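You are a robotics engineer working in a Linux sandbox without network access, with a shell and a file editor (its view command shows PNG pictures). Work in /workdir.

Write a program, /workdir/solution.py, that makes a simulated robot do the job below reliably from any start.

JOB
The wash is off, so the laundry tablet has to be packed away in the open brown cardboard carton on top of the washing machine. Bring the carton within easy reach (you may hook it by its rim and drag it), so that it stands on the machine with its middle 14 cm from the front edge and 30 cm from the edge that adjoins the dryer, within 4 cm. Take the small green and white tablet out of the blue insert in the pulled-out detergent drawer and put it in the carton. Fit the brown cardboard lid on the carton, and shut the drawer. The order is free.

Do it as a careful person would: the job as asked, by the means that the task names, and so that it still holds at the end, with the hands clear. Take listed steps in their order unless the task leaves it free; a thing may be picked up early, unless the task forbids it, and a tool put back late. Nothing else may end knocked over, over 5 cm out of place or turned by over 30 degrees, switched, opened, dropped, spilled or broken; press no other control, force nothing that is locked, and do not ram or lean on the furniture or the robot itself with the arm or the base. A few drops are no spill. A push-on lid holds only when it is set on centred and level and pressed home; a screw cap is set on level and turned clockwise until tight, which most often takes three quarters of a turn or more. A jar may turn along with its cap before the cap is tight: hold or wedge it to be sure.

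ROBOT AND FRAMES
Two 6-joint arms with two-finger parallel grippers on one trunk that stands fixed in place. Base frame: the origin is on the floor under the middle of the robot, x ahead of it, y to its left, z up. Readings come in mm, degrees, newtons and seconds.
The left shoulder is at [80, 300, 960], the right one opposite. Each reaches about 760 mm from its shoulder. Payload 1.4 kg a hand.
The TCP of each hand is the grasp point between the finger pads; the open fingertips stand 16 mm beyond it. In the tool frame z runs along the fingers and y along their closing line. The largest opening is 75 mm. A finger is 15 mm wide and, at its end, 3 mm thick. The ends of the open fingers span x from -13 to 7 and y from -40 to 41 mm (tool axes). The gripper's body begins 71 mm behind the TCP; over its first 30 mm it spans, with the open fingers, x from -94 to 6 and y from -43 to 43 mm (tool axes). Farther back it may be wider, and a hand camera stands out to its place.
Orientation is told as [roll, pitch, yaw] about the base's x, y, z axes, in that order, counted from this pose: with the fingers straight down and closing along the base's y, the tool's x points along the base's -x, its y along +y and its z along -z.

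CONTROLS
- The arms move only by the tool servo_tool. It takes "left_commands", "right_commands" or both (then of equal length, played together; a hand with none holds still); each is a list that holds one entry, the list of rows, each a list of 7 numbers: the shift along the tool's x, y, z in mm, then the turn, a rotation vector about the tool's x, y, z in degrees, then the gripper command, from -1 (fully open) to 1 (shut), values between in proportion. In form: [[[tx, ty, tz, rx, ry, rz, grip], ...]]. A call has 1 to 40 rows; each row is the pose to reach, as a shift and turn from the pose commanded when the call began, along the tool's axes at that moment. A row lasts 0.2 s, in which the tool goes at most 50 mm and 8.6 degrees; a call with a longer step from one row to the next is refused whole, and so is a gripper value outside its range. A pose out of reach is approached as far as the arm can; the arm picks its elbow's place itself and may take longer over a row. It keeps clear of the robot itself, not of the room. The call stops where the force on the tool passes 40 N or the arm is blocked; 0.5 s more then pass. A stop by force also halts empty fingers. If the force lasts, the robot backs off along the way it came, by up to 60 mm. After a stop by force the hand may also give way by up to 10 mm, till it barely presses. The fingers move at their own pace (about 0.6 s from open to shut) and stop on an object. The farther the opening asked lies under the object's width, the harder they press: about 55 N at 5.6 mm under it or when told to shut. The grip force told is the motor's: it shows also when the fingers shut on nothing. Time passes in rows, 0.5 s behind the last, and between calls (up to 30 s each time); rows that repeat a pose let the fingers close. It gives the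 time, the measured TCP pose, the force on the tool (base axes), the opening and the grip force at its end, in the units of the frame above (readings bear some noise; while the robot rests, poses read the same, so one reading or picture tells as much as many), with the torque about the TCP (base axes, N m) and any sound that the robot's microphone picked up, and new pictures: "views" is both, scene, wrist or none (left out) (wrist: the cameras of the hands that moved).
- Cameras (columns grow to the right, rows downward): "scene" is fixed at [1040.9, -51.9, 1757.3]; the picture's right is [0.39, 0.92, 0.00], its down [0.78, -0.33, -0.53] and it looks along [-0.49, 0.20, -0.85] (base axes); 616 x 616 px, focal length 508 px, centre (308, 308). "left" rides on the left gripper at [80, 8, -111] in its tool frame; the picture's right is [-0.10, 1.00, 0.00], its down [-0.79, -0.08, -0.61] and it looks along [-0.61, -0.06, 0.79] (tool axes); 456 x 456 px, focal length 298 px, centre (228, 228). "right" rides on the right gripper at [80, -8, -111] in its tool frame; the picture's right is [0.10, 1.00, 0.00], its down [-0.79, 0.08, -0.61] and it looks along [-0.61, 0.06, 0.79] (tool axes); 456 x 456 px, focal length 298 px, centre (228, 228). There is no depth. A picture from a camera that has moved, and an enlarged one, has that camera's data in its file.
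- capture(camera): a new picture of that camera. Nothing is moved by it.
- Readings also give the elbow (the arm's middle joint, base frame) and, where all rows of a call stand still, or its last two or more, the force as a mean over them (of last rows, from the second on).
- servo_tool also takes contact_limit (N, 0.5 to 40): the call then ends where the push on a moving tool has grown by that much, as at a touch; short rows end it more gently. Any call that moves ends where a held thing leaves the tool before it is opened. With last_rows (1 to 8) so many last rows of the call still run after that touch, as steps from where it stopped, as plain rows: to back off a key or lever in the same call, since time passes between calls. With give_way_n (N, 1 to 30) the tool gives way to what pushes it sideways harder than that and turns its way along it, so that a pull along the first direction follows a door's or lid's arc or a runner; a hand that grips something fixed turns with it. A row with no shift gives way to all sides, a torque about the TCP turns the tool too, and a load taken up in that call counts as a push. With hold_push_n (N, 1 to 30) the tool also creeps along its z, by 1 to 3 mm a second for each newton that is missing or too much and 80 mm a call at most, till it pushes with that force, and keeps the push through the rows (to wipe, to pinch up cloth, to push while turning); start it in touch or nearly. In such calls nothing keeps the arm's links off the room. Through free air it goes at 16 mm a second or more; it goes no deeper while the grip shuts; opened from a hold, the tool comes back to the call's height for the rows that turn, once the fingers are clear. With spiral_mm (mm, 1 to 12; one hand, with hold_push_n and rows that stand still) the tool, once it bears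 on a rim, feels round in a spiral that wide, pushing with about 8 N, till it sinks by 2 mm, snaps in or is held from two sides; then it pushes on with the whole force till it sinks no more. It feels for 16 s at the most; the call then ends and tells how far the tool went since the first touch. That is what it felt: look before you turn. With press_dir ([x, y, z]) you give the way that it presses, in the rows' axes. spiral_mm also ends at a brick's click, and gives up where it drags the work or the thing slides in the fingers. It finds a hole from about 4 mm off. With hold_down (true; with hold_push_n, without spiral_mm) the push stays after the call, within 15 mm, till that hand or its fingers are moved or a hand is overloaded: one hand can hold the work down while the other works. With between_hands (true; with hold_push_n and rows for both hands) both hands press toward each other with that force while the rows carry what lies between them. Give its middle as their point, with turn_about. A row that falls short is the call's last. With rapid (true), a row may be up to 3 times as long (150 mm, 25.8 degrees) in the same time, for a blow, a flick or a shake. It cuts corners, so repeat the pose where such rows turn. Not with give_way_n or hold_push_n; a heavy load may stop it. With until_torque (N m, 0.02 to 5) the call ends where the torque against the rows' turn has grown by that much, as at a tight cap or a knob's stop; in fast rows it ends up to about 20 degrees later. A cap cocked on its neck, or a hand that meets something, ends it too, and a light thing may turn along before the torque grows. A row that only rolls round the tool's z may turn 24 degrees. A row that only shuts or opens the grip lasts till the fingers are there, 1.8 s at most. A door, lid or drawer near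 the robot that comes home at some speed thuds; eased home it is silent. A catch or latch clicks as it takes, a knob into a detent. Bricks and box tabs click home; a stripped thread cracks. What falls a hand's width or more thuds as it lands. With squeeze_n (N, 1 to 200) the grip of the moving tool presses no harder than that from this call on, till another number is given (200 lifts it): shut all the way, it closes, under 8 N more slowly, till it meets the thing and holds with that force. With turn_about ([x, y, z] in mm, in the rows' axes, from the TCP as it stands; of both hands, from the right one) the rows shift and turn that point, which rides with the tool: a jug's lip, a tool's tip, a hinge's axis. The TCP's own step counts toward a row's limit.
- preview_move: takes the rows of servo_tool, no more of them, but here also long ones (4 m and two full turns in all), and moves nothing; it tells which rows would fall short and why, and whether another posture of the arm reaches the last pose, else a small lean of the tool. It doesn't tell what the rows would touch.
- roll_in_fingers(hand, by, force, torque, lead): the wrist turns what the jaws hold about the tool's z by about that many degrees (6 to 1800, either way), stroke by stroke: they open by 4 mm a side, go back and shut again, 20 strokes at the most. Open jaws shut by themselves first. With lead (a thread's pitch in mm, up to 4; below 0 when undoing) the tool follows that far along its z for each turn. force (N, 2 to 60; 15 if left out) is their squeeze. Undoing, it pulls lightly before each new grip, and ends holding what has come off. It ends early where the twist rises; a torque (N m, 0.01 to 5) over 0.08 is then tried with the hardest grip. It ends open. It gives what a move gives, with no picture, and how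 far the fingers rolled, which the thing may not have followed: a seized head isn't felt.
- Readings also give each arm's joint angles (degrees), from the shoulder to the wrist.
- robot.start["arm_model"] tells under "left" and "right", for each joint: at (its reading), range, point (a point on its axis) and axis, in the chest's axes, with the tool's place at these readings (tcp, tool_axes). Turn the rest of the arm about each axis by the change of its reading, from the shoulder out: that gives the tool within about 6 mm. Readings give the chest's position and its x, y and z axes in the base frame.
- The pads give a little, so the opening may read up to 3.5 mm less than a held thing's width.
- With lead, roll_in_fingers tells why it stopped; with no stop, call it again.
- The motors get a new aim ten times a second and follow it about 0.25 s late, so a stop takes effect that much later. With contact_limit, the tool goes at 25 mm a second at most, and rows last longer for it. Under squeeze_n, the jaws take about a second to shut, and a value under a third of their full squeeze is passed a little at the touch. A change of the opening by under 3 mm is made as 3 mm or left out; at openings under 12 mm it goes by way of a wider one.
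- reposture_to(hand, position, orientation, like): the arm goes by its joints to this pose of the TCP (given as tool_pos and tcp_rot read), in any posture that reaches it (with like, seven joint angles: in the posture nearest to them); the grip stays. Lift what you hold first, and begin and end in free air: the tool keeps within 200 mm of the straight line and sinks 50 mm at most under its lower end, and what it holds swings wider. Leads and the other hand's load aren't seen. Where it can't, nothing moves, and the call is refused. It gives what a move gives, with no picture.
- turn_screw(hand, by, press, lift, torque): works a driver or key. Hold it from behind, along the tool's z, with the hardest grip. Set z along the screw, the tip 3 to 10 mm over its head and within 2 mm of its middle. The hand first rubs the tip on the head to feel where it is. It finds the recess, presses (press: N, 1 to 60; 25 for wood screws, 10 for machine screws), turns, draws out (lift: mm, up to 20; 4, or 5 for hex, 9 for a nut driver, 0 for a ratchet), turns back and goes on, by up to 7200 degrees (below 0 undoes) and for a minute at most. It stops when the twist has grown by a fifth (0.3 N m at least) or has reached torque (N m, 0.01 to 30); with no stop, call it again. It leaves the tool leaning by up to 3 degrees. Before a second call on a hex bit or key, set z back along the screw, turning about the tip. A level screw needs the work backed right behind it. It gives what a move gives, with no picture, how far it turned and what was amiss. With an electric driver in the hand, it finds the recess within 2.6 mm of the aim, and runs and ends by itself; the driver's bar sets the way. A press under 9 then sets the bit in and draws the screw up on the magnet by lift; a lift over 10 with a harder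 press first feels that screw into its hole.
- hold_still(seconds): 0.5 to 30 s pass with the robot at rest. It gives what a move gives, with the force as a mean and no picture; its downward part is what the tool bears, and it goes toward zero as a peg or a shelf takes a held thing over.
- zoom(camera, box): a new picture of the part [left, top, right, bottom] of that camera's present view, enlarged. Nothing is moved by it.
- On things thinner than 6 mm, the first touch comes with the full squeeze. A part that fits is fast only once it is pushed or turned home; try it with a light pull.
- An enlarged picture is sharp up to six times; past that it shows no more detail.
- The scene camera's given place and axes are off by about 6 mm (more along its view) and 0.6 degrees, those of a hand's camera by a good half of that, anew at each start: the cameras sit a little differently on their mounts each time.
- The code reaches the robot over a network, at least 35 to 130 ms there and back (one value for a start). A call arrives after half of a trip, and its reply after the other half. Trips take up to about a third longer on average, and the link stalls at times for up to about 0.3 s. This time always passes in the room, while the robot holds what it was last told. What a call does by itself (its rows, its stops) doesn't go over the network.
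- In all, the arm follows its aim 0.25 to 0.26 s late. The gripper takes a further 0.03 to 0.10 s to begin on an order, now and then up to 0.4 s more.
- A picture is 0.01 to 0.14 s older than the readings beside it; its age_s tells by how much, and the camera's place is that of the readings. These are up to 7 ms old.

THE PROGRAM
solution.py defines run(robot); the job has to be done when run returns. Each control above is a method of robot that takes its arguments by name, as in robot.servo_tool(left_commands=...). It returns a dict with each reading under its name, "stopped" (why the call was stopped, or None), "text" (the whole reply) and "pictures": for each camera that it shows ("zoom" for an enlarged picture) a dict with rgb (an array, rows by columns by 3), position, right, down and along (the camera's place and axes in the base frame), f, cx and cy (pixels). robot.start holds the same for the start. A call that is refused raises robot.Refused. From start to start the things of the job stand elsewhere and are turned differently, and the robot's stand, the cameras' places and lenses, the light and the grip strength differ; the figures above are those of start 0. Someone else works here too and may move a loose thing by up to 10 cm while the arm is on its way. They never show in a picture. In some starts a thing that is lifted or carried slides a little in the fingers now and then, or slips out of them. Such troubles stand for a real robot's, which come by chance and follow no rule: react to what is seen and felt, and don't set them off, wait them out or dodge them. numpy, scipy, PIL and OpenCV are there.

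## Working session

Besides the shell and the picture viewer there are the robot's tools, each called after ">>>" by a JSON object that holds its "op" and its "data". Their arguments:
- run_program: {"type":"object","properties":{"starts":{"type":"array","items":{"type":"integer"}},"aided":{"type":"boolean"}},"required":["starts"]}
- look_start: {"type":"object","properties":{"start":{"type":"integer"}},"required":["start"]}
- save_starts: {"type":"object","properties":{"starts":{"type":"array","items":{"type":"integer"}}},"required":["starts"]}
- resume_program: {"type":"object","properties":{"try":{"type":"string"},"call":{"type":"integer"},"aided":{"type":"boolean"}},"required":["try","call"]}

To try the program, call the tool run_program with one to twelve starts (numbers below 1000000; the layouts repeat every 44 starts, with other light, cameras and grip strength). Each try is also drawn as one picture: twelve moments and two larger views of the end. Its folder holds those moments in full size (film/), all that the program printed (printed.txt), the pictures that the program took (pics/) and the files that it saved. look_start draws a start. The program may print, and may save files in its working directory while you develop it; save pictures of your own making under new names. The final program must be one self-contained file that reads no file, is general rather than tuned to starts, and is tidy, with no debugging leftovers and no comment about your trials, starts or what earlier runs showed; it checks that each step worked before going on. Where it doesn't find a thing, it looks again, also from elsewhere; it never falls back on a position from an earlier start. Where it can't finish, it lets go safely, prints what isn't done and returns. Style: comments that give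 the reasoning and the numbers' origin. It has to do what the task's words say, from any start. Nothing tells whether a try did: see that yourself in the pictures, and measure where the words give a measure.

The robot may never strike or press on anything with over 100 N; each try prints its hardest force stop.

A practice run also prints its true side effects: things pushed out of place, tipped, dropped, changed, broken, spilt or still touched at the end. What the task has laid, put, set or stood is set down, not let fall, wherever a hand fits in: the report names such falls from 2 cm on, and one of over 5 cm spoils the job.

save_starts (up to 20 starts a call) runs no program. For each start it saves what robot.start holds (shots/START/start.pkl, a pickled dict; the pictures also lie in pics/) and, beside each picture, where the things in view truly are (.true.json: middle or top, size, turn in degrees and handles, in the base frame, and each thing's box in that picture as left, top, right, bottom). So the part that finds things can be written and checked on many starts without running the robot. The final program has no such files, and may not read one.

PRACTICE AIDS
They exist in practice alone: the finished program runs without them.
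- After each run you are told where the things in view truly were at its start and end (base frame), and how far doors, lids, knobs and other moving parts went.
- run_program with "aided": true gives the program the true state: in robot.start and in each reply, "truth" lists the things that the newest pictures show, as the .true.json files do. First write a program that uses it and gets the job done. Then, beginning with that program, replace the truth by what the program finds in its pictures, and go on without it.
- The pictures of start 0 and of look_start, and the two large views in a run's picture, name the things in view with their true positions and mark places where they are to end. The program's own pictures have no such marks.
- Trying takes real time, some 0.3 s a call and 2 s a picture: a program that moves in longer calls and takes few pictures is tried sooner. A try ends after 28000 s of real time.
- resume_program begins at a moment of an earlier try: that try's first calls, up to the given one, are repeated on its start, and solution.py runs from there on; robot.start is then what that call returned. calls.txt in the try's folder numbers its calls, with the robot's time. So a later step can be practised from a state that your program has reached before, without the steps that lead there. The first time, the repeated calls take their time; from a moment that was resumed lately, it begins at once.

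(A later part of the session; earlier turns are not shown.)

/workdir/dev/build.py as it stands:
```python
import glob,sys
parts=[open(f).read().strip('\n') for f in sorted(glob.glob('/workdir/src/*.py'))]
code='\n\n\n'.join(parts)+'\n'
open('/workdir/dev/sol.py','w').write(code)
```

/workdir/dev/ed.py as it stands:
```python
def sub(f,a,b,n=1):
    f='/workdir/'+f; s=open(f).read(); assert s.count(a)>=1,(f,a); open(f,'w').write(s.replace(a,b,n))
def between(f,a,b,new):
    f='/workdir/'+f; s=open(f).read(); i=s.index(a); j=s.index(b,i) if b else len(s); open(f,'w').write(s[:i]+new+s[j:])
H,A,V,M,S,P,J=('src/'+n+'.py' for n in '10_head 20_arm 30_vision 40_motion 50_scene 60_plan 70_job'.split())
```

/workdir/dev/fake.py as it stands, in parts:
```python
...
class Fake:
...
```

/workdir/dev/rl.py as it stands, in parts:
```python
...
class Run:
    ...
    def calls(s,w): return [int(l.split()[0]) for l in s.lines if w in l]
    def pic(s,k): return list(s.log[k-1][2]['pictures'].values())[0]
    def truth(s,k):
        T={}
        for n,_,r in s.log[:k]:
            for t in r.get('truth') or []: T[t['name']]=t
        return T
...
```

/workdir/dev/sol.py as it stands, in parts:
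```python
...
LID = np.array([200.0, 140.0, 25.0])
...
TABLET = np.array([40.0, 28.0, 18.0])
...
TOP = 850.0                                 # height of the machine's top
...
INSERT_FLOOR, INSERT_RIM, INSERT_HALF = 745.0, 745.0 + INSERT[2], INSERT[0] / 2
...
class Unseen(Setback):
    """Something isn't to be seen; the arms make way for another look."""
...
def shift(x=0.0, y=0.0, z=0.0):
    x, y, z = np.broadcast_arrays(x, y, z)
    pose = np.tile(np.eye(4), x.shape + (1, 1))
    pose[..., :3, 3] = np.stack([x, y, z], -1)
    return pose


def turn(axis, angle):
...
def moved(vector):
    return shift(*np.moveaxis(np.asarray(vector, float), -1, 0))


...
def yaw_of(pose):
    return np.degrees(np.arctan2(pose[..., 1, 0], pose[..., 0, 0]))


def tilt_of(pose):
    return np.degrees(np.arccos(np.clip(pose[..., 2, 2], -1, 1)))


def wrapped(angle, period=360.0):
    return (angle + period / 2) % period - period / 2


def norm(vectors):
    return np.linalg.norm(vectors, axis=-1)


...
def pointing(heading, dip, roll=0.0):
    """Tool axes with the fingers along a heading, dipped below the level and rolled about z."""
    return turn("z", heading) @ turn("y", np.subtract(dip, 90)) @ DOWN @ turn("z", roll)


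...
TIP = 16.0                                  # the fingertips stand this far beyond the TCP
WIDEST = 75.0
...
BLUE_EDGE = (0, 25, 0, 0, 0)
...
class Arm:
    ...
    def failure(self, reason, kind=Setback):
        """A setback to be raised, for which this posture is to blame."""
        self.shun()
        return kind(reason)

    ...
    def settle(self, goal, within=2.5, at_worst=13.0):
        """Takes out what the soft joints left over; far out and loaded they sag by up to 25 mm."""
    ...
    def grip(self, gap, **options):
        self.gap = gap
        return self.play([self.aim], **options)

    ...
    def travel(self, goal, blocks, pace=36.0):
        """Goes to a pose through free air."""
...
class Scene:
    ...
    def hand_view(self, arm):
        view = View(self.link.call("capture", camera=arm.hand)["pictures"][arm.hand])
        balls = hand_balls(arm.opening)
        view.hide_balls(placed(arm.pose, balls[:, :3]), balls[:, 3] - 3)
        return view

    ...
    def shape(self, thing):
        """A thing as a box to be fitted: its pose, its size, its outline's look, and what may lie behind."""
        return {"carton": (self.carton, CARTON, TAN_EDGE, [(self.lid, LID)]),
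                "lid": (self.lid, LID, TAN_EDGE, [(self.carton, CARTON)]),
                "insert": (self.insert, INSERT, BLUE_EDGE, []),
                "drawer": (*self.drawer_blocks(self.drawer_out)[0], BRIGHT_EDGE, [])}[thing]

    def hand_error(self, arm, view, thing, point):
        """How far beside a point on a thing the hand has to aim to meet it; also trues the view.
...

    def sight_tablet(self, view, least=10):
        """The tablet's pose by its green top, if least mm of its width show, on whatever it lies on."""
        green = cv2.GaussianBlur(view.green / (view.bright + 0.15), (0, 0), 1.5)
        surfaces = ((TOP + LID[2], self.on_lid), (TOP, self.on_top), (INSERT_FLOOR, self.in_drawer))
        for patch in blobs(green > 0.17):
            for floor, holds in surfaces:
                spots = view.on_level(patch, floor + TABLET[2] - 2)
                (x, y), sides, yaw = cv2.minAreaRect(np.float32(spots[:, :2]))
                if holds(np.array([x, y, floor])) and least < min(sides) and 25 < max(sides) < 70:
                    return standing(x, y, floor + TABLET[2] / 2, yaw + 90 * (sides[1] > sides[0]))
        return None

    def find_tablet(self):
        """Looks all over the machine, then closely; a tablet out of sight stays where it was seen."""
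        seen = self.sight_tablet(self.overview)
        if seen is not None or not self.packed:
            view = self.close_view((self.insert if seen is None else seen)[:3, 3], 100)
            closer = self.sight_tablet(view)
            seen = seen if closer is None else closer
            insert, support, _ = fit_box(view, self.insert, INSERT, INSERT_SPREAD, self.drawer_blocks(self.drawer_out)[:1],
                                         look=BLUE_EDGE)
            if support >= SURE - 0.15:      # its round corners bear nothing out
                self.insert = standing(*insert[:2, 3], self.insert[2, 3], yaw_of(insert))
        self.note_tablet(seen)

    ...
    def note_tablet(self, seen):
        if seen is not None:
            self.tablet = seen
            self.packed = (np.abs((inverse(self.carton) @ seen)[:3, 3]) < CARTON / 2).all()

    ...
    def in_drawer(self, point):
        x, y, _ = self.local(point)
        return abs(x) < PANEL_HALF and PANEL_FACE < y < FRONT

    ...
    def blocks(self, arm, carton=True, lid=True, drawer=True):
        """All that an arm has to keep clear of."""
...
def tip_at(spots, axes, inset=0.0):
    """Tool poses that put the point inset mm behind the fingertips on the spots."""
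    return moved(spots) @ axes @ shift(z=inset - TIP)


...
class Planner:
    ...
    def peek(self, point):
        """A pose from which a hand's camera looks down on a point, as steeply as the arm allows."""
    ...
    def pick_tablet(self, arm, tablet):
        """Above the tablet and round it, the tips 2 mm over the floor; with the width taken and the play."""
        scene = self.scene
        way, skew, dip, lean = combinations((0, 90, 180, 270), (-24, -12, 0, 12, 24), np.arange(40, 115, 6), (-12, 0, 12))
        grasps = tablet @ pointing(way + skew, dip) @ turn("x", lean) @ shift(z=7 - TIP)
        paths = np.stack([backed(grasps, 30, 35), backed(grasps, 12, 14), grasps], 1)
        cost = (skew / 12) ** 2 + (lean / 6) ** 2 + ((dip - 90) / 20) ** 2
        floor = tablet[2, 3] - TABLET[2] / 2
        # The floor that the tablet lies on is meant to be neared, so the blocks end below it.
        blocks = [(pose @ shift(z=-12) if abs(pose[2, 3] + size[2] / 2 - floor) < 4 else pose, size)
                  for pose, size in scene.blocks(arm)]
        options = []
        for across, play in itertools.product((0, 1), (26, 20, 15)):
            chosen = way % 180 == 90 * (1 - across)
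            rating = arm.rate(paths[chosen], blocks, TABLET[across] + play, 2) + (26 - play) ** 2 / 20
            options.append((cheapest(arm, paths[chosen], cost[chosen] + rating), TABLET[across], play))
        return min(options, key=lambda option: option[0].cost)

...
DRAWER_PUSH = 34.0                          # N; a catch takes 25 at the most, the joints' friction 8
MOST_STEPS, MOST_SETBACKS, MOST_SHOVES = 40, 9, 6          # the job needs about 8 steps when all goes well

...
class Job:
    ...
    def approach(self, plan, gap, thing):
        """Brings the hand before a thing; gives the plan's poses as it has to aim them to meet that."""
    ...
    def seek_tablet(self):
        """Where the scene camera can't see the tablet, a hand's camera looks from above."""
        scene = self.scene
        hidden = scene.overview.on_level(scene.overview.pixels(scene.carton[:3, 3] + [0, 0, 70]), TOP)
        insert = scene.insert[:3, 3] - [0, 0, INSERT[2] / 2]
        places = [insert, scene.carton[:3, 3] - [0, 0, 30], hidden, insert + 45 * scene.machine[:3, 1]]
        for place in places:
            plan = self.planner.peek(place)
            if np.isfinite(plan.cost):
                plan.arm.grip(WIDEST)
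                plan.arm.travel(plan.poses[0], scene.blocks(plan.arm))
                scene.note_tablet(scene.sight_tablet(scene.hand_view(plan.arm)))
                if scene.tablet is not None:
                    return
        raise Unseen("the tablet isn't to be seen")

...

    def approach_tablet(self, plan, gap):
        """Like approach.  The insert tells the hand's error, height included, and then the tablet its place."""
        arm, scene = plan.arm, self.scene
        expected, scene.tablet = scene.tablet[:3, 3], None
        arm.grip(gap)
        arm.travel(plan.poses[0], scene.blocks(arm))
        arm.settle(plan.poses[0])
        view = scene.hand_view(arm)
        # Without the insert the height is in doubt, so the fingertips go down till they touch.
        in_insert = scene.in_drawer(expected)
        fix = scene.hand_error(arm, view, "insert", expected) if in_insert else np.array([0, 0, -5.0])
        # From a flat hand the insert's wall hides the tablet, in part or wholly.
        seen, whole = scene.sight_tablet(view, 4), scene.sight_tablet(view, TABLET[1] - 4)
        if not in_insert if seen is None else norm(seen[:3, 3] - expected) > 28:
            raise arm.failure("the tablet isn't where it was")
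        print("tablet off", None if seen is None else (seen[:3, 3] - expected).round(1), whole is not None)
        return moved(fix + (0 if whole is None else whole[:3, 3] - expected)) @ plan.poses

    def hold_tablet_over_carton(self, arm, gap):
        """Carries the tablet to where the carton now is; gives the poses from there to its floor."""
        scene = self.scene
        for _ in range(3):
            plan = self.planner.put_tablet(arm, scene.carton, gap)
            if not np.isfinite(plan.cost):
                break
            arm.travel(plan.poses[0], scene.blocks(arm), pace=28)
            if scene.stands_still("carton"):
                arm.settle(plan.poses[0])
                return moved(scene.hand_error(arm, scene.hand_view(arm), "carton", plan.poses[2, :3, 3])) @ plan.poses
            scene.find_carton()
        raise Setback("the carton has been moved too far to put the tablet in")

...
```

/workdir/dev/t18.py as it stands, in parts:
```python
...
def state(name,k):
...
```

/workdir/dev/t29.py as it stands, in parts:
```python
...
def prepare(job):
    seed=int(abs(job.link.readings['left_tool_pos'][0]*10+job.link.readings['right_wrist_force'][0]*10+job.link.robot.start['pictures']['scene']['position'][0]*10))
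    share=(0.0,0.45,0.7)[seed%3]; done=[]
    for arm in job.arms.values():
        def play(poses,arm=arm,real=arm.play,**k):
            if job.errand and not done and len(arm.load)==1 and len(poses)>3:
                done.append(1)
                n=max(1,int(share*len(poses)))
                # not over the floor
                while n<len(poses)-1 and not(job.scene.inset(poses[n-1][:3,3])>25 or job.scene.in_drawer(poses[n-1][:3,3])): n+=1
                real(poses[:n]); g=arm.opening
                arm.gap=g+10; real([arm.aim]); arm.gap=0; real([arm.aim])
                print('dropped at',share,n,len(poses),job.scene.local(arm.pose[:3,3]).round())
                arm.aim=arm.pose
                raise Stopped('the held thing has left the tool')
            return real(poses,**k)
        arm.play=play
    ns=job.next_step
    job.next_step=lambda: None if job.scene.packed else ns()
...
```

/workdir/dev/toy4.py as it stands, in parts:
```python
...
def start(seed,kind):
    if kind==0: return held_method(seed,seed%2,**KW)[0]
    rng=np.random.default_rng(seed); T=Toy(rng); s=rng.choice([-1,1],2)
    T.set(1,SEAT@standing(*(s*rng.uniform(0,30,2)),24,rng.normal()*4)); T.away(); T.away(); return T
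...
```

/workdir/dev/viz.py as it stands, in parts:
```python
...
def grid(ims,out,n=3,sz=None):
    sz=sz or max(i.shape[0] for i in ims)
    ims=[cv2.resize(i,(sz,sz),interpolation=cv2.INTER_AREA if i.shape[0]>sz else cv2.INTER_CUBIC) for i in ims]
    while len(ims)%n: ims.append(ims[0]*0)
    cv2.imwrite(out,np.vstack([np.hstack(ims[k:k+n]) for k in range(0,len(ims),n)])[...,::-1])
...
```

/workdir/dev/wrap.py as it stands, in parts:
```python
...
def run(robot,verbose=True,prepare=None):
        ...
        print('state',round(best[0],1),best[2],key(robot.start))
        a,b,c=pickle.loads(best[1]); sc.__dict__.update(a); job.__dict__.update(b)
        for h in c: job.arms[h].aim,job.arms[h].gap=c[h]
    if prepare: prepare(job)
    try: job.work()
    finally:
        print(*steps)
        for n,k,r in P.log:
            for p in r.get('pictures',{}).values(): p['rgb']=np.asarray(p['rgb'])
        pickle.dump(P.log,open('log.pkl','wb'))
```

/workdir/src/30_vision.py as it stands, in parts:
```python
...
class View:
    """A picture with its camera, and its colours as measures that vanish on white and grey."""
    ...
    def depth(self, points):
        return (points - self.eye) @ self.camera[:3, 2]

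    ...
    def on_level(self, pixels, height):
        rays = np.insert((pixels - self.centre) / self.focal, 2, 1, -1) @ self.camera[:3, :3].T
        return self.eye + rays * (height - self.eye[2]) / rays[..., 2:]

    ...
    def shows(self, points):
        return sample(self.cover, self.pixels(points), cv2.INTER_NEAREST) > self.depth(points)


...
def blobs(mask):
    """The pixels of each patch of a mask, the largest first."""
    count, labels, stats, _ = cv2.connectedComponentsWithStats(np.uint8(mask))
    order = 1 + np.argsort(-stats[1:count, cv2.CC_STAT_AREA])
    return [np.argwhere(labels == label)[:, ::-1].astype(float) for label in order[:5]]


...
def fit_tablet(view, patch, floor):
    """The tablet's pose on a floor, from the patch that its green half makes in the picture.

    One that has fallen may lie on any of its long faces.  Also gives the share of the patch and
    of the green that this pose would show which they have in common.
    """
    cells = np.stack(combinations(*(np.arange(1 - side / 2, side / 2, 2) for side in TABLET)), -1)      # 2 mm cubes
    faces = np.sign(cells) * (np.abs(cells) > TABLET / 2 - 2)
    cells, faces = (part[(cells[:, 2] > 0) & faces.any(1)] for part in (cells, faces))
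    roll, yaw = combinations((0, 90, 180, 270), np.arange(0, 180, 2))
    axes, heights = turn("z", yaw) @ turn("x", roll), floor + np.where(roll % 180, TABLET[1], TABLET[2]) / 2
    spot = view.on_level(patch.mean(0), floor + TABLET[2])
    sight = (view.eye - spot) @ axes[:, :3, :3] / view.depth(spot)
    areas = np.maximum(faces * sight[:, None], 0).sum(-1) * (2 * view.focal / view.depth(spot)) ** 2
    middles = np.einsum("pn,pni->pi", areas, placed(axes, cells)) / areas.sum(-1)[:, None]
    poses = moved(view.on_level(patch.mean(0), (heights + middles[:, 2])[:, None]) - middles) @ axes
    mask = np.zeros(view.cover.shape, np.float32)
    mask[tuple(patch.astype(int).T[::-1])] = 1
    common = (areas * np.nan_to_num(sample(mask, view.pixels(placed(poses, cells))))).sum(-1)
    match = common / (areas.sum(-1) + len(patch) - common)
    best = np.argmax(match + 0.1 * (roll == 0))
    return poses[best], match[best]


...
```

```bash
cd /workdir/dev; cat > e1.py <<'E'
from ed import *
between(S,'    def sight_tablet(','    def find_tablet(','''    def sight_tablet(self, view, least=0.3):
        """The tablet's pose, on whatever it lies on, if at least that share of its green shows."""
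        green = cv2.GaussianBlur(view.green / (view.bright + 0.15), (0, 0), 1.5)
        surfaces = ((TOP + LID[2], self.on_lid), (TOP, self.on_top), (INSERT_FLOOR, self.in_drawer))
        fits = [fit_tablet(view, patch, floor) for patch in blobs(green > 0.17) for floor, holds in surfaces
                if holds(view.on_level(patch.mean(0), floor + TABLET[2]) - [0, 0, TABLET[2]])]
        pose, match = max(fits, key=lambda fit: fit[1], default=(None, 0))
        return pose if match > least else None

''')
sub(S,'''        return {"carton": (self.carton''','''        if thing == "tablet":               # its green half, which is bluer than all that it may lie on
            return self.tablet @ shift(z=TABLET[2] / 4), TABLET * [1, 1, 0.5], BLUE_EDGE, []
        return {"carton": (self.carton''')
sub(P,'''        grasps = tablet @ pointing(way + skew, dip) @ turn("x", lean) @ shift(z=7 - TIP)
''','''        size = np.abs(turn("z", -yaw_of(tablet)) @ tablet)[:3, :3] @ TABLET         # as it lies
        floor = tablet[2, 3] - size[2] / 2
        grasps = tip_at([*tablet[:2, 3], floor + 9], pointing(yaw_of(tablet) + way + skew, dip) @ turn("x", lean), 7)
''')
sub(P,'''        floor = tablet[2, 3] - TABLET[2] / 2
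''','')
sub(P,'blocks, TABLET[across] + play, 2)','blocks, size[across] + play, 2)')
sub(P,'cost[chosen] + rating), TABLET[across], play))','cost[chosen] + rating), size[across], play))')
between(J,'    def approach_tablet(','    def hold_tablet_over_carton(','''    def approach_tablet(self, plan, gap):
        """Like approach.  In the insert, that tells the hand's error better than the small tablet does."""
        arm, scene = plan.arm, self.scene
        expected = scene.tablet[:3, 3]
        arm.grip(gap)
        arm.travel(plan.poses[0], scene.blocks(arm))
        arm.settle(plan.poses[0])
        view, in_insert = scene.hand_view(arm), scene.in_drawer(expected)
        fix = scene.hand_error(arm, view, "insert" if in_insert else "tablet", expected)
        scene.tablet = None                 # whatever comes of this, it has to be found anew
        # From a flat hand the insert's wall hides the tablet, in part or wholly.
        seen, whole = scene.sight_tablet(view, 0.12), scene.sight_tablet(view, 0.88)
        if not in_insert if seen is None else norm(seen[:2, 3] - expected[:2]) > 28:
            raise arm.failure("the tablet isn't where it was")
        print("tablet off", None if seen is None else (seen[:3, 3] - expected).round(1), whole is not None)
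        return moved(fix + (0 if whole is None else (whole[:3, 3] - expected) * [1, 1, 0])) @ plan.poses

''')
E
python3 e1.py; python3 build.py; cat > t30.py <<'E'
from t18 import *
import os,time
for d in sorted(glob.glob('/workdir/runs/03*')):
    name=d.split('/')[-1]
    if not os.path.exists(d+'/log.pkl'): continue
    r=Run(name)
    for k in r.calls('approach_tablet.hand_view'):
        t=r.truth(k).get('laundry tablet')
        _,j=state(name,k); sc=j.scene
        j.link.readings=next(x for n,_,x in r.log[:k][::-1] if n=='servo_tool')
        arm=j.arms[r.log[k-1][1]['camera']]
        j.link.call=lambda *a,**kw: r.log[k-1][2]
        v=sc.hand_view(arm); e=sc.tablet[:3,3]
        if sc.in_drawer(e): sc.hand_error(arm,sc.hand_view(arm),'tablet',e)
        f=sc.hand_error(arm,v,'insert' if sc.in_drawer(e) else 'tablet',e)
        t0=time.time(); s=sc.sight_tablet(v,0.12)
        print(name,k,f,None if s is None else s[:3,3]-e,sc.sight_tablet(v,0.88) is not None,round(time.time()-t0,1))
E
python3 t30.py; cat t5.py
```

```text
fix tablet 0.79 [  7.  11. -18.]
fix insert 0.84 [ 4.  8. -8.]
034_start109 33 [ 4.28  8.15 -7.98] [-1.01 -0.86  0.  ] True 0.0
fix tablet 0.69 [10. 22. -9.]
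034_start109 54 [ 9.62 22.33 -8.89] [0.68 0.13 0.  ] True 0.0
fix tablet 0.67 [14.  2. -7.]
034_start109 73 [14.48  1.93 -6.83] [ 2.89 -0.46  0.  ] True 0.1
fix tablet 0.8 [13.  5. -7.]
034_start109 82 [12.84  5.29 -7.39] [ 1.76 -0.23  0.  ] True 0.1
fix tablet 0.45 [-1.  8. -6.]
fix insert 0.83 [-8.  4.  1.]
034_start88 35 [-7.89  3.62  0.73] [-0.32  0.45  0.  ] True 0.0
fix tablet 0.67 [  4. -16.   6.]
fix insert 0.81 [  3. -15.  10.]
034_start91 14 [  3.45 -15.3   10.26] [-0.78  0.3   0.  ] True 0.0
fix tablet 0.8 [17. -1.  8.]
034_start91 36 [17.33 -0.87  7.79] [ 0.12 -0.04  0.  ] True 0.0
fix tablet 0.77 [18. -4.  7.]
034_start91 46 [17.91 -3.89  6.56] [-0.17 -0.19  0.  ] True 0.0
fix tablet 0.82 [17.  1.  8.]
034_start91 56 [17.31  1.12  7.9 ] [0.05 0.42 0.  ] True 0.0
fix tablet 0.81 [21. -2.  8.]
034_start91 67 [20.69 -1.73  7.53] [-0.15  0.11  0.  ] True 0.0
fix tablet 0.82 [16.  1. 11.]
034_start91 76 [16.12  1.13 10.79] [0.76 0.4  0.  ] True 0.0
fix tablet 0.77 [20. -1.  9.]
034_start91 86 [20.28 -1.04  8.57] [ 0.03 -0.17  0.  ] True 0.0
fix tablet 0.81 [ 24. -11.   3.]
034_start91 97 [ 23.73 -10.7    3.17] [-0.54  0.65  0.  ] True 0.0
fix tablet 0.86 [22.  4.  5.]
034_start91 108 [21.51  4.26  4.84] [-0.47 -0.    0.  ] True 0.0
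fix tablet 0.25 [-4.  8. 16.]
fix insert 0.83 [11. 13. -1.]
034_start93 75 [11.06 13.02 -0.81] None False 0.0
from fake import *
import sys
for i in range(int(sys.argv[1]),60,2):
    r=Fake(i); l=Link(r); arms={h:Arm(l,h) for h in HANDS}; sc=Scene(l,arms); T=r.T
    assert sc.locate(); sc.carton,sc.lid=sc.sight_boxes(); sc.sight_soap()
    tab=sc.sight_tablet(sc.close_view(sc.insert[:3,3],100)); t0=sc.sight_tablet(sc.overview)
    E=[e(sc.carton,T['keepsake box']),e(sc.lid,T['keepsake box lid']),e(tab,T['laundry tablet']),e(t0,T['laundry tablet'])]
    if max(np.abs(x).max() for x in E)>8: print(i,*[x.round() for x in E])
    for st in (1,.6,.35):
        t=T['keepsake box']; ok=any(np.abs(e(p,t)).max()<22 for p in search_box(sc.overview,sc.machine,CARTON,(),st))
        if not ok: print('  ',i,'strict',st,'misses')
```

```bash
cd /workdir/dev; cat > e1.py <<'E'
from ed import *
sub(S,'''        if thing == "tablet":               # its green half, which is bluer than all that it may lie on
            return self.tablet @ shift(z=TABLET[2] / 4), TABLET * [1, 1, 0.5], BLUE_EDGE, []''','''        if thing == "tablet":               # its green half, less the round edges, is bluer than its ground
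            return self.tablet @ shift(z=TABLET[2] / 4), TABLET * [1, 1, 0.5] - 1.2, BLUE_EDGE, []''')
between(J,'        places = [insert, scene.carton','        raise Unseen("the tablet','''        for thing, place in (("insert", insert), ("carton", scene.carton[:3, 3] - [0, 0, 30]), ("carton", hidden),
                             ("insert", insert + 45 * scene.machine[:3, 1])):
            plan = self.planner.peek(place)
            if np.isfinite(plan.cost):
                plan.arm.grip(WIDEST)
                plan.arm.travel(plan.poses[0], scene.blocks(plan.arm))
                view = scene.hand_view(plan.arm)
                scene.hand_error(plan.arm, view, thing, place)
                scene.note_tablet(scene.sight_tablet(view))
                if scene.tablet is not None:
                    return
''')
E
python3 e1.py; python3 build.py; sed -i 's/share=(0.0,0.45,0.7)\[seed%3\]/share=(0.0,0.15,0.3,0.6)[(seed\/\/7)%4]/' t29.py; sed -i '/ns=job.next_step/d; /job.next_step=lambda/d' t29.py; (OMP_NUM_THREADS=1 python3 t5.py 0 > o1.txt & OMP_NUM_THREADS=1 python3 t5.py 1 > o2.txt; wait); cat o1.txt o2.txt
```

```text
2 [ 2.  0. -1.] [2. 1. 0.] [ 1. -1.  0.] [  1.  -1. -12.]
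8 [ 1.  1. -0.] [1. 1. 0.] [ -1.  -1. -10.] [-1. -1.  2.]
   12 strict 1 misses
20 [ 0.  1. -0.] [-1.  0. -1.] [-3. -0. -2.] [ -2.   0. -12.]
24 [ 1.  1. -0.] [-0.  2. -0.] [-3.  0. 14.] [ -3.   0. -16.]
28 [-0.  1.  0.] [-2.  1. -0.] [-4. -1.  6.] [-5. -1. 10.]
40 [ 0.  0. -0.] [-1.  0. -0.] [-2. -1. 12.] [-2. -1.  8.]
50 [ 0.  3. -1.] [-1.  1.  1.] [-1.  0. -6.] [ -0.   0. -10.]
58 [-5. -8.  0.] [-3. -4. -0.] [-4. -2.  1.] [-4. -2.  1.]
3 [-0. -1. -0.] [-1. -0. -0.] [-1. -0. 10.] [-0. -1.  4.]
   3 strict 1 misses
11 [ 1.  1. -1.] [-0.  1.  0.] [-1. -1. 10.] [-1. -1.  4.]
19 [ 1.  0. -0.] [0. 1. 0.] [-2. -1.  8.] [-2. -1. 16.]
23 [ 1. -0.  0.] [-1.  1.  0.] [-2. -1. 10.] [-1. -1.  4.]
43 [ 4. -1. -1.] [ 3. -0. -0.] [-2. -2.  2.] [-2. -3. 10.]
49 [ -3. -12.  -0.] [-2. -9.  0.] [-3. -6.  5.] [-3. -6.  3.]
57 [ 0.  0. -0.] [-1.  1.  0.] [-1. -1. 10.] [-0. -1. -8.]
```

```bash
cd /workdir/dev; cat > e1.py <<'E'
from ed import *
sub(V,'''    sight = (view.eye - spot) @ axes[:, :3, :3] / view.depth(spot)
    areas = np.maximum(faces * sight[:, None], 0).sum(-1) * (2 * view.focal / view.depth(spot)) ** 2
''','''    sight, cell = (view.eye - spot) @ axes[:, :3, :3] / view.depth(spot), 2 * view.focal / view.depth(spot)
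    areas = np.maximum(faces * sight[:, None], 0).sum(-1) * cell ** 2
''')
sub(V,'''    common = (areas * np.nan''','''    mask = cv2.GaussianBlur(mask, (0, 0), 1.5 * cell)       # else all that fits inside would do alike
    common = (areas * np.nan''')
E
python3 e1.py; python3 build.py; cat > t31.py <<'E'
from fake import *
import pickle,os
E=[]
for i in range(60):
    r=Fake(i); t=r.T['laundry tablet']; v=View(r.start['pictures']['scene'])
    green = cv2.GaussianBlur(v.green / (v.bright + 0.15), (0, 0), 1.5)
    b=[p for p in blobs(green>0.17) if norm(v.on_level(p.mean(0),760)[:2]-t['centre'][:2])<50]
    if b:
        p,m=fit_tablet(v,b[0],745); (x,y),s,a=cv2.minAreaRect(np.float32(v.on_level(b[0],761)[:,:2]))
        E.append([wrapped(yaw_of(p)-t['yaw'],180),wrapped(a+90*(s[1]>s[0])-t['yaw'],180),tilt_of(p),m])
E=np.array(E); print(len(E),E.std(0),np.abs(E).max(0),E[:,3].min(),E[:,3].mean())
from t18 import *
for name in ('034_start88','034_start91','034_start93','034_start109'):
    r=Run(name)
    for k in r.calls('find_tablet.close_view')[::3]+r.calls('approach_tablet.hand_view')[:3]+r.calls('seek_tablet.hand'):
        t=r.truth(k).get('laundry tablet'); v=View(r.pic(k))
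        green = cv2.GaussianBlur(v.green / (v.bright + 0.15), (0, 0), 1.5); b=blobs(green>0.17)
        if b:
            p,m=fit_tablet(v,b[0],745 if t['centre'][2]<800 else 850)
            print(name,k,(p[:3,3]-t['centre']).round(1),round(float(wrapped(yaw_of(p)-t['yaw'],180))),round(float(tilt_of(p))),t.get('tilt'),round(float(m),2))
E
python3 t31.py
```

```text
60 [4.38111477 2.40073303 0.         0.06420823] [16.          8.08230591  0.          0.76984931] 0.42837177643524454 0.6938159571585979
034_start88 10 [-13.3  12.1   0. ] 0 0 0 0.77
034_start88 35 [-6.2  3.5  0. ] 4 0 0 0.78
034_start88 56 [-2.7 -6.9 -3. ] 1 90 90 0.62
034_start88 59 [ 11.1 -10.   -3. ] 3 90 90 0.3
034_start88 74 [-2.5 -7.3 -3. ] 1 90 90 0.63
034_start91 10 [-3.1  0.1  0. ] 0 0 0 0.78
034_start91 51 [ 0.  -3.7  0. ] 0 0 0 0.78
034_start91 81 [ 0.1 -3.7 -0. ] 0 0 0 0.78
034_start91 14 [ 11.1 -17.4   0. ] 4 0 0 0.81
034_start91 36 [33.3 -4.   0. ] 12 0 0 0.79
034_start91 46 [30.1 -9.   0. ] 6 0 0 0.8
034_start93 10 [-8.3 -2.8  0. ] -1 0 0 0.78
034_start93 70 [-9.7 -4.3  0. ] -1 0 0 0.66
034_start93 101 [-10.   -0.4   0. ] -1 90 90 0.7
034_start93 113 [-10.   -0.4  -0. ] -1 90 90 0.7
034_start93 75 [ 349.8 1019.5    0. ] -67 0 0 0.52
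034_start109 10 [-0.5  1.2  0. ] 1 0 0 0.78
034_start109 69 [-0.1  0.1  0. ] -1 0 0 0.78
034_start109 33 [1.7 6.3 0. ] -1 0 0 0.77
034_start109 54 [ 4.3 15.3  0. ] -3 0 0 0.78
034_start109 73 [10.   5.4  0. ] 1 0 0 0.69
```

```bash
cd /workdir/dev; cat > e1.py <<'E'
from ed import *
sub(V,'''    One that has fallen may lie on any of its long faces.  Also gives the share of the patch and
    of the green that this pose would show which they have in common.''','''    One that has fallen may lie on any of its long faces.  Also gives the match between the patch
    and the green that this pose would show, which is about 0.8 for a tablet in full sight.''')
sub(S,'''least=0.3):
        """The tablet's pose, on whatever it lies on, if at least that share of its green shows."""''','''least=0.25):
        """The tablet's pose, on whatever it lies on, if a green patch matches it that well."""''')
sub(J,'scene.sight_tablet(view, 0.12), scene.sight_tablet(view, 0.88)','scene.sight_tablet(view, 0.1), scene.sight_tablet(view, 0.72)')
sub(J,'= 40, 9, 6 ','= 40, 14, 6')
E
python3 e1.py; python3 build.py; cat >> wrap.py <<'E'
E
sed -i "s/for p in r.get('pictures',{}).values(): p\['rgb'\]=np.asarray(p\['rgb'\])/for p in r.get('pictures',{}).values(): p['rgb']=np.asarray(p['rgb'],np.uint8)/" wrap.py; cat ../solution.py
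```

```text
import sys; sys.path.insert(0,'/workdir/dev'); from t29 import run
```

>>> {"op": "run_program", "data": {"starts": [91,115,117,121,111,124], "aided": true}}

```text
start 91: the program ran to its end; ended at 284 s after 197 calls; force stops 0; side effects: none; picture: runs/035_start91/film.png
truly, at the start (base frame, mm): keepsake box middle [672.0, 358.0, 898.0], turned 8.0 degrees; washing machine top top [590.0, 260.0, 850.0], turned -90.0 degrees; laundry tablet middle [404.0, -58.0, 754.0], turned -90.0 degrees; keepsake box lid middle [392.0, 199.0, 862.0], turned 73.0 degrees; washing machine detergent drawer middle [404.0, -83.0, 763.0], slid to 170.0 (shut 0.0, open 170.0); detergent insert middle [404.0, -58.0, 766.0], turned 0.0 degrees; washing machine programme dial middle [582.0, 19.0, 779.0], turned to 0.0 degrees (shut 0.0, open 300.0)
truly, at the end (base frame, mm): keepsake box middle [591.0, 193.0, 898.0], turned 78.0 degrees; keepsake box lid middle [593.0, 194.0, 936.0], turned 78.0 degrees; washing machine detergent drawer middle [404.0, 87.0, 763.0], slid to 0.0 (shut 0.0, open 170.0)
truly, parts that move: washing machine detergent drawer slides from 0 (shut) to 170 (open) mm: 170 at the start, 0 to 170 on the way, 0 at the end; washing machine programme dial turns from 0 (shut) to 300 (open) degrees: 0 at the start, 0 to 0 on the way, 0 at the end; washing machine door turns from 0 (shut) to 125 (open) degrees: 0 at the start, 0 to 0 on the way, 0 at the end; washing machine start key slides from 0 (shut) to 2 (open) mm: -0 at the start, -0 to -0 on the way, -0 at the end; washing machine power key slides from 0 (shut) to 2 (open) mm: -0 at the start, -0 to -0 on the way, -0 at the end; washing machine drum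 turns from 0 (shut) to 360 (open) degrees: 0 at the start, 0 to 0 on the way, 0 at the end
dropped at 0.6 16 28 [198. 204. 961.]
pack10 <the held thing has left the tool> pack29 shut56 slide80 drag98 drag118 put138 nudge167 press184 end197 <Done.>

start 115: the program ran to its end; ended at 310 s after 209 calls; force stops 0; side effects: none; picture: runs/035_start115/film.png
truly, at the start (base frame, mm): keepsake box middle [317.0, 736.0, 898.0], turned 117.0 degrees; washing machine top top [375.0, 672.0, 850.0], turned -45.0 degrees; laundry tablet middle [468.0, 315.0, 754.0], turned -45.0 degrees; keepsake box lid middle [214.0, 539.0, 862.0], turned -54.0 degrees; washing machine detergent drawer middle [486.0, 297.0, 763.0], slid to 170.0 (shut 0.0, open 170.0)
truly, at the end (base frame, mm): keepsake box middle [439.0, 606.0, 898.0], turned 154.0 degrees; keepsake box lid middle [437.0, 605.0, 936.0], turned -26.0 degrees; washing machine detergent drawer middle [366.0, 418.0, 763.0], slid to -0.0 (shut 0.0, open 170.0)
truly, parts that move: washing machine detergent drawer slides from 0 (shut) to 170 (open) mm: 170 at the start, -0 to 170 on the way, -0 at the end; washing machine programme dial turns from 0 (shut) to 300 (open) degrees: 0 at the start, 0 to 0 on the way, 0 at the end; washing machine door turns from 0 (shut) to 125 (open) degrees: 0 at the start, 0 to 0 on the way, 0 at the end; washing machine start key slides from 0 (shut) to 2 (open) mm: -0 at the start, -0 to -0 on the way, -0 at the end; washing machine power key slides from 0 (shut) to 2 (open) mm: -0 at the start, -0 to -0 on the way, -0 at the end
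dropped at 0.0 1 29 [ -1.  -2. 841.]
pack10 <the held thing has left the tool> pack30 shut54 slide92 drag110 put133 nudge158 press171 slide185 end209 <Done.>

start 117: the program ran to its end; ended at 420 s after 262 calls; force stops 0; side effects: none; picture: runs/035_start117/film.png
truly, at the start (base frame, mm): keepsake box middle [316.0, 824.0, 898.0], turned -67.0 degrees; washing machine top top [375.0, 672.0, 850.0], turned -45.0 degrees; laundry tablet middle [468.0, 315.0, 754.0], turned -45.0 degrees; keepsake box lid middle [183.0, 644.0, 862.0], turned 148.0 degrees; washing machine detergent drawer middle [486.0, 297.0, 763.0], slid to 170.0 (shut 0.0, open 170.0); detergent insert middle [468.0, 315.0, 766.0], turned 45.0 degrees; washing machine programme dial middle [540.0, 496.0, 779.0], turned to 0.0 degrees (shut 0.0, open 300.0); washing machine door middle [549.0, 494.0, 510.0], turned to 0.0 degrees (shut 0.0, open 125.0); washing machine start key middle [672.0, 640.0, 775.0], slid to -0.0 (shut 0.0, open 2.0)
truly, at the end (base frame, mm): keepsake box middle [316.0, 824.0, 898.0], turned -67.0 degrees; washing machine top top [375.0, 672.0, 850.0], turned -45.0 degrees; laundry tablet middle [485.0, 286.0, 754.0], turned 67.0 degrees; keepsake box lid middle [183.0, 644.0, 862.0], turned 148.0 degrees; washing machine detergent drawer middle [486.0, 298.0, 763.0], slid to 169.8 (shut 0.0, open 170.0); detergent insert middle [469.0, 314.0, 766.0], turned 46.0 degrees; washing machine programme dial middle [540.0, 496.0, 779.0], turned to 0.0 degrees (shut 0.0, open 300.0)
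truly, parts that move: washing machine detergent drawer slides from 0 (shut) to 170 (open) mm: 170 at the start, 169.8 to 170 on the way, 169.8 at the end; washing machine programme dial turns from 0 (shut) to 300 (open) degrees: 0 at the start, 0 to 0 on the way, 0 at the end; washing machine door turns from 0 (shut) to 125 (open) degrees: 0 at the start, 0 to 0 on the way, 0 at the end; washing machine start key slides from 0 (shut) to 2 (open) mm: -0 at the start, -0 to -0 on the way, -0 at the end; washing machine power key slides from 0 (shut) to 2 (open) mm: -0 at the start, -0 to -0 on the way, -0 at the end
dropped at 0.15 5 35 [ 39.   5. 884.]
pack10 <something holds the hand back> pack29 <the held thing has left the tool> seek50 <the tablet isn't to be seen> seek68 <the tablet isn't to be seen> seek86 <the tablet isn't to be seen> seek104 <the tablet isn't to be seen> seek122 <the tablet isn't to be seen> seek140 <the tablet isn't to be seen> seek158 <the tablet isn't to be seen> seek176 <the tablet isn't to be seen> seek194 <the tablet isn't to be seen> seek212 <the tablet isn't to be seen> seek230 <the tablet isn't to be seen> seek248 <the tablet isn't to be seen> <Not done: the tablet isn't in the carton; the drawer isn't shut; the lid isn't home; the c>

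start 121: the program ran to its end; ended at 307 s after 217 calls; force stops 1, the hardest at 40 N; side effects: none; picture: runs/035_start121/film.png
truly, at the start (base frame, mm): keepsake box middle [676.0, 278.0, 898.0], turned 102.0 degrees; laundry tablet middle [404.0, -58.0, 754.0], turned -90.0 degrees; keepsake box lid middle [479.0, 400.0, 862.0], turned -101.0 degrees; washing machine detergent drawer middle [404.0, -83.0, 763.0], slid to 170.0 (shut 0.0, open 170.0); detergent insert middle [404.0, -58.0, 766.0], turned 0.0 degrees; washing machine programme dial middle [582.0, 19.0, 779.0], turned to 0.0 degrees (shut 0.0, open 300.0)
truly, at the end (base frame, mm): keepsake box middle [578.0, 177.0, 898.0], turned 41.0 degrees; keepsake box lid middle [576.0, 177.0, 936.0], turned -139.0 degrees; washing machine detergent drawer middle [404.0, 87.0, 763.0], slid to -0.0 (shut 0.0, open 170.0)
truly, parts that move: washing machine detergent drawer slides from 0 (shut) to 170 (open) mm: 170 at the start, -0 to 170 on the way, -0 at the end; washing machine programme dial turns from 0 (shut) to 300 (open) degrees: 0 at the start, 0 to 0 on the way, 0 at the end; washing machine start key slides from 0 (shut) to 2 (open) mm: -0 at the start, -0 to -0 on the way, -0 at the end; washing machine door turns from 0 (shut) to 125 (open) degrees: 0 at the start, 0 to 0 on the way, 0 at the end
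dropped at 0.15 3 22 [-16.  -9. 916.]
drag10 pack36 <the held thing has left the tool> pack57 <stopped in row 1 (left hand): the force on the tool passed its limit at 40 N (the readings> pack77 shut109 slide137 put156 nudge186 press202 end217 <Done.>

start 111: the program ran to its end; ended at 366 s after 253 calls; force stops 0; side effects: none; picture: runs/035_start111/film.png
truly, at the start (base frame, mm): keepsake box middle [712.0, 526.0, 898.0], turned -88.0 degrees; washing machine top top [590.0, 360.0, 850.0], turned -90.0 degrees; laundry tablet middle [404.0, 42.0, 754.0], turned -90.0 degrees; keepsake box lid middle [387.0, 458.0, 862.0], turned -135.0 degrees; washing machine detergent drawer middle [404.0, 17.0, 763.0], slid to 170.0 (shut 0.0, open 170.0); washing machine programme dial middle [582.0, 119.0, 779.0], turned to 0.0 degrees (shut 0.0, open 300.0); detergent insert middle [404.0, 42.0, 766.0], turned 0.0 degrees; laundry soap bar middle [810.0, 310.0, 864.0], turned -90.0 degrees; washing machine start key middle [777.0, 127.0, 775.0], slid to -0.0 (shut 0.0, open 2.0)
truly, at the end (base frame, mm): keepsake box middle [582.0, 267.0, 898.0], turned -161.0 degrees; keepsake box lid middle [584.0, 267.0, 936.0], turned -161.0 degrees; washing machine detergent drawer middle [404.0, 187.0, 763.0], slid to 0.0 (shut 0.0, open 170.0)
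truly, parts that move: washing machine detergent drawer slides from 0 (shut) to 170 (open) mm: 170 at the start, -0 to 170 on the way, 0 at the end; washing machine programme dial turns from 0 (shut) to 300 (open) degrees: 0 at the start, 0 to 0 on the way, 0 at the end; washing machine start key slides from 0 (shut) to 2 (open) mm: -0 at the start, -0 to -0 on the way, -0 at the end; washing machine power key slides from 0 (shut) to 2 (open) mm: -0 at the start, -0 to -0 on the way, -0 at the end; washing machine door turns from 0 (shut) to 125 (open) degrees: 0 at the start, 0 to 0 on the way, 0 at the end
dropped at 0.0 1 23 [  9. -21. 859.]
drag10 pack32 <the held thing has left the tool> pack52 shut76 drag98 put121 <something holds the hand back> slide139 put158 <something holds the hand back> slide174 put193 nudge226 press240 end253 <Done.>

start 124: the program ran to its end; ended at 368 s after 193 calls; force stops 0; side effects: none; picture: runs/035_start124/film.png
truly, at the start (base frame, mm): keepsake box middle [767.0, 321.0, 898.0], turned -149.0 degrees; washing machine top top [590.0, 260.0, 850.0], turned -90.0 degrees; laundry tablet middle [404.0, -58.0, 754.0], turned -90.0 degrees; keepsake box lid middle [430.0, 269.0, 862.0], turned 47.0 degrees; washing machine detergent drawer middle [404.0, -83.0, 763.0], slid to 170.0 (shut 0.0, open 170.0); detergent insert middle [404.0, -58.0, 766.0], turned 0.0 degrees; washing machine programme dial middle [582.0, 19.0, 779.0], turned to 0.0 degrees (shut 0.0, open 300.0)
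truly, at the end (base frame, mm): keepsake box middle [600.0, 186.0, 898.0], turned -151.0 degrees; washing machine top top [590.0, 260.0, 850.0], turned -90.0 degrees; laundry tablet middle [505.0, 130.0, 859.0], turned -60.0 degrees; keepsake box lid middle [430.0, 269.0, 862.0], turned 47.0 degrees; washing machine detergent drawer middle [404.0, -83.0, 763.0], slid to 170.0 (shut 0.0, open 170.0); detergent insert middle [404.0, -62.0, 766.0], turned 0.0 degrees
truly, parts that move: washing machine detergent drawer slides from 0 (shut) to 170 (open) mm: 170 at the start, 170 to 170 on the way, 170 at the end; washing machine programme dial turns from 0 (shut) to 300 (open) degrees: 0 at the start, 0 to 0 on the way, 0 at the end; washing machine start key slides from 0 (shut) to 2 (open) mm: -0 at the start, -0 to -0 on the way, -0 at the end; washing machine power key slides from 0 (shut) to 2 (open) mm: -0 at the start, -0 to -0 on the way, -0 at the end; washing machine door turns from 0 (shut) to 125 (open) degrees: 0 at the start, 0 to 0 on the way, 0 at the end
dropped at 0.6 16 27 [ 109.  156. 1003.]
drag10 <the carton and the lid aren't both to be seen> pack33 <the held thing has left the tool> seek51 <the tablet isn't to be seen> seek69 <the tablet isn't to be seen> <the carton and the lid aren't both to be seen> seek91 <the tablet isn't to be seen> <the carton and the lid aren't both to be seen> <the carton and the lid aren't both to be seen> <the carton and the lid aren't both to be seen> <the carton and the lid aren't both to be seen> seek125 <the tablet isn't to be seen> seek143 <the tablet isn't to be seen> seek161 <the tablet isn't to be seen> seek179 <the tablet isn't to be seen> <Not done: the tablet isn't in the carton; the drawer isn't shut; the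 lid isn't home>
```

```bash
cd /workdir/dev; cat ../runs/035_start124/notes.txt | cut -c1-200 | head -20; grep -h "tablet (" ../runs/035_start124/trace.txt | tail -1 | grep -o "tablet (.*"; grep -h "tablet (" ../runs/035_start117/trace.txt | tail -1 | grep -o "tablet (.*"; sed -n 24,36p ../runs/035_start124/trace.txt | cut -c1-200; cat > e2.py <<'E'
from rl import *
a=Run('035_start124'); b=Run('035_start117')
ims=[a.pic(k) for k in a.calls('survey')[3:7]]+[a.pic(k) for k in a.calls('seek_tablet.hand_view')[:4]]+[b.pic(k) for k in b.calls('seek_tablet.hand_view')[:1]+[50]]+[a.pic(k) for k in (a.calls('wide')[-1],a.calls('seek_tablet.hand_view')[-1])]
viz.grid([np.ascontiguousarray(i['rgb']) for i in ims],'/workdir/dev/v.png',4,400)
E
python3 e2.py
```

```text
[10] C(362,379,31) L(22,328,47) carton[0.0, -0.1, 0.0, -0.2] lid[-2.5, 0.7, 0.5, -0.4] tablet[-1.4, -0.9, 0.0, -2.0] -> drag_carton left c5 dip27 to (197,241,31) 0s
fix carton 0.97 [  2.   0. -16.]
Setback: the carton and the lid aren't both to be seen
[33] C(194,244,29) L(22,328,47) carton[0.1, -0.5, 0.0, 0.0] lid[-2.3, 0.6, 0.5, -0.4] tablet[-1.4, -0.9, 0.0, 0.0] -> pack_tablet left c10 dip76 0s
fix insert 0.83 [-2. 16. -2.]
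tablet off [1.6 0.5 0. ] True
Setback: the held thing has left the tool
[51] C(194,244,29) L(23,327,47) carton[-0.7, -0.2, 0.0, -0.0] lid[-1.9, 0.5, 0.5, -0.5] tabletNone -> seek_tablet  0s
fix insert 0.94 [-5.  7. -2.]
fix carton 1.0 [ -5.  12. -10.]
fix carton 0.99 [-6. -3. -6.]
fix insert 0.92 [0. 6. 4.]
Setback: the tablet isn't to be seen
[69] C(194,244,29) L(22,328,47) carton[-0.4, -0.2, 0.0, -0.0] lid[-2.3, 0.6, 0.5, -0.4] tabletNone -> seek_tablet  0s
fix insert 0.91 [-4.  8. -2.]
fix carton 1.0 [ -4.  12. -10.]
fix carton 0.99 [-7. -2. -5.]
fix insert 0.95 [0. 6. 3.]
Setback: the tablet isn't to be seen
Setback: the carton and the lid aren't both to be seen
tablet ([505.0, 130.0, 859.0], -60.0, 180)
tablet ([485.0, 286.0, 754.0], 67.0, 180)
22 drag_carton.measure.close_view 
23 drag_carton.visit.grip.play l x1 t35.5 [555.2, 228.7, 913.1] [-0.5, -62.8, 31.0] F[0.7, -0.4, 0.0] gap 49.8 0.0   carton ([599.0, 186.0, 898.0], -151.0, 0)
24 drag_carton.visit.glide.play l x5 t37.0 [521.8, 212.7, 956.2] [1.6, -61.1, 28.5] F[0.6, -0.5, -3.2] gap 49.8 0.0  
25 stand_back.travel.play l x20 t41.6 [98.5, 90.2, 1090.3] [0.2, -35.6, -80.0] F[1.3, 0.2, 0.3] gap 49.8 0.1  
26 survey.wide_view 
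27 survey.<genexpr>.find_covered.measure_covered.close_view 
# Setback: the carton and the lid aren't both to be seen
28 stand_back.travel.play l x7 t45.3 [86.5, 170.5, 924.8] [0.4, 9.2, -80.0] F[-0.2, -1.3, 1.9] gap 49.8 0.0  
29 stand_back.travel.play r x4 t46.7 [292.0, -383.8, 1015.2] [0.0, -15.3, -20.0] F[1.5, 0.2, 0.5] gap 74.9 0.2  
30 survey.wide_view 
31 survey.<genexpr>.find_apart.measure.close_view 
32 survey.<genexpr>.find_apart.measure.close_view 
33 find_tablet.close_view 
```

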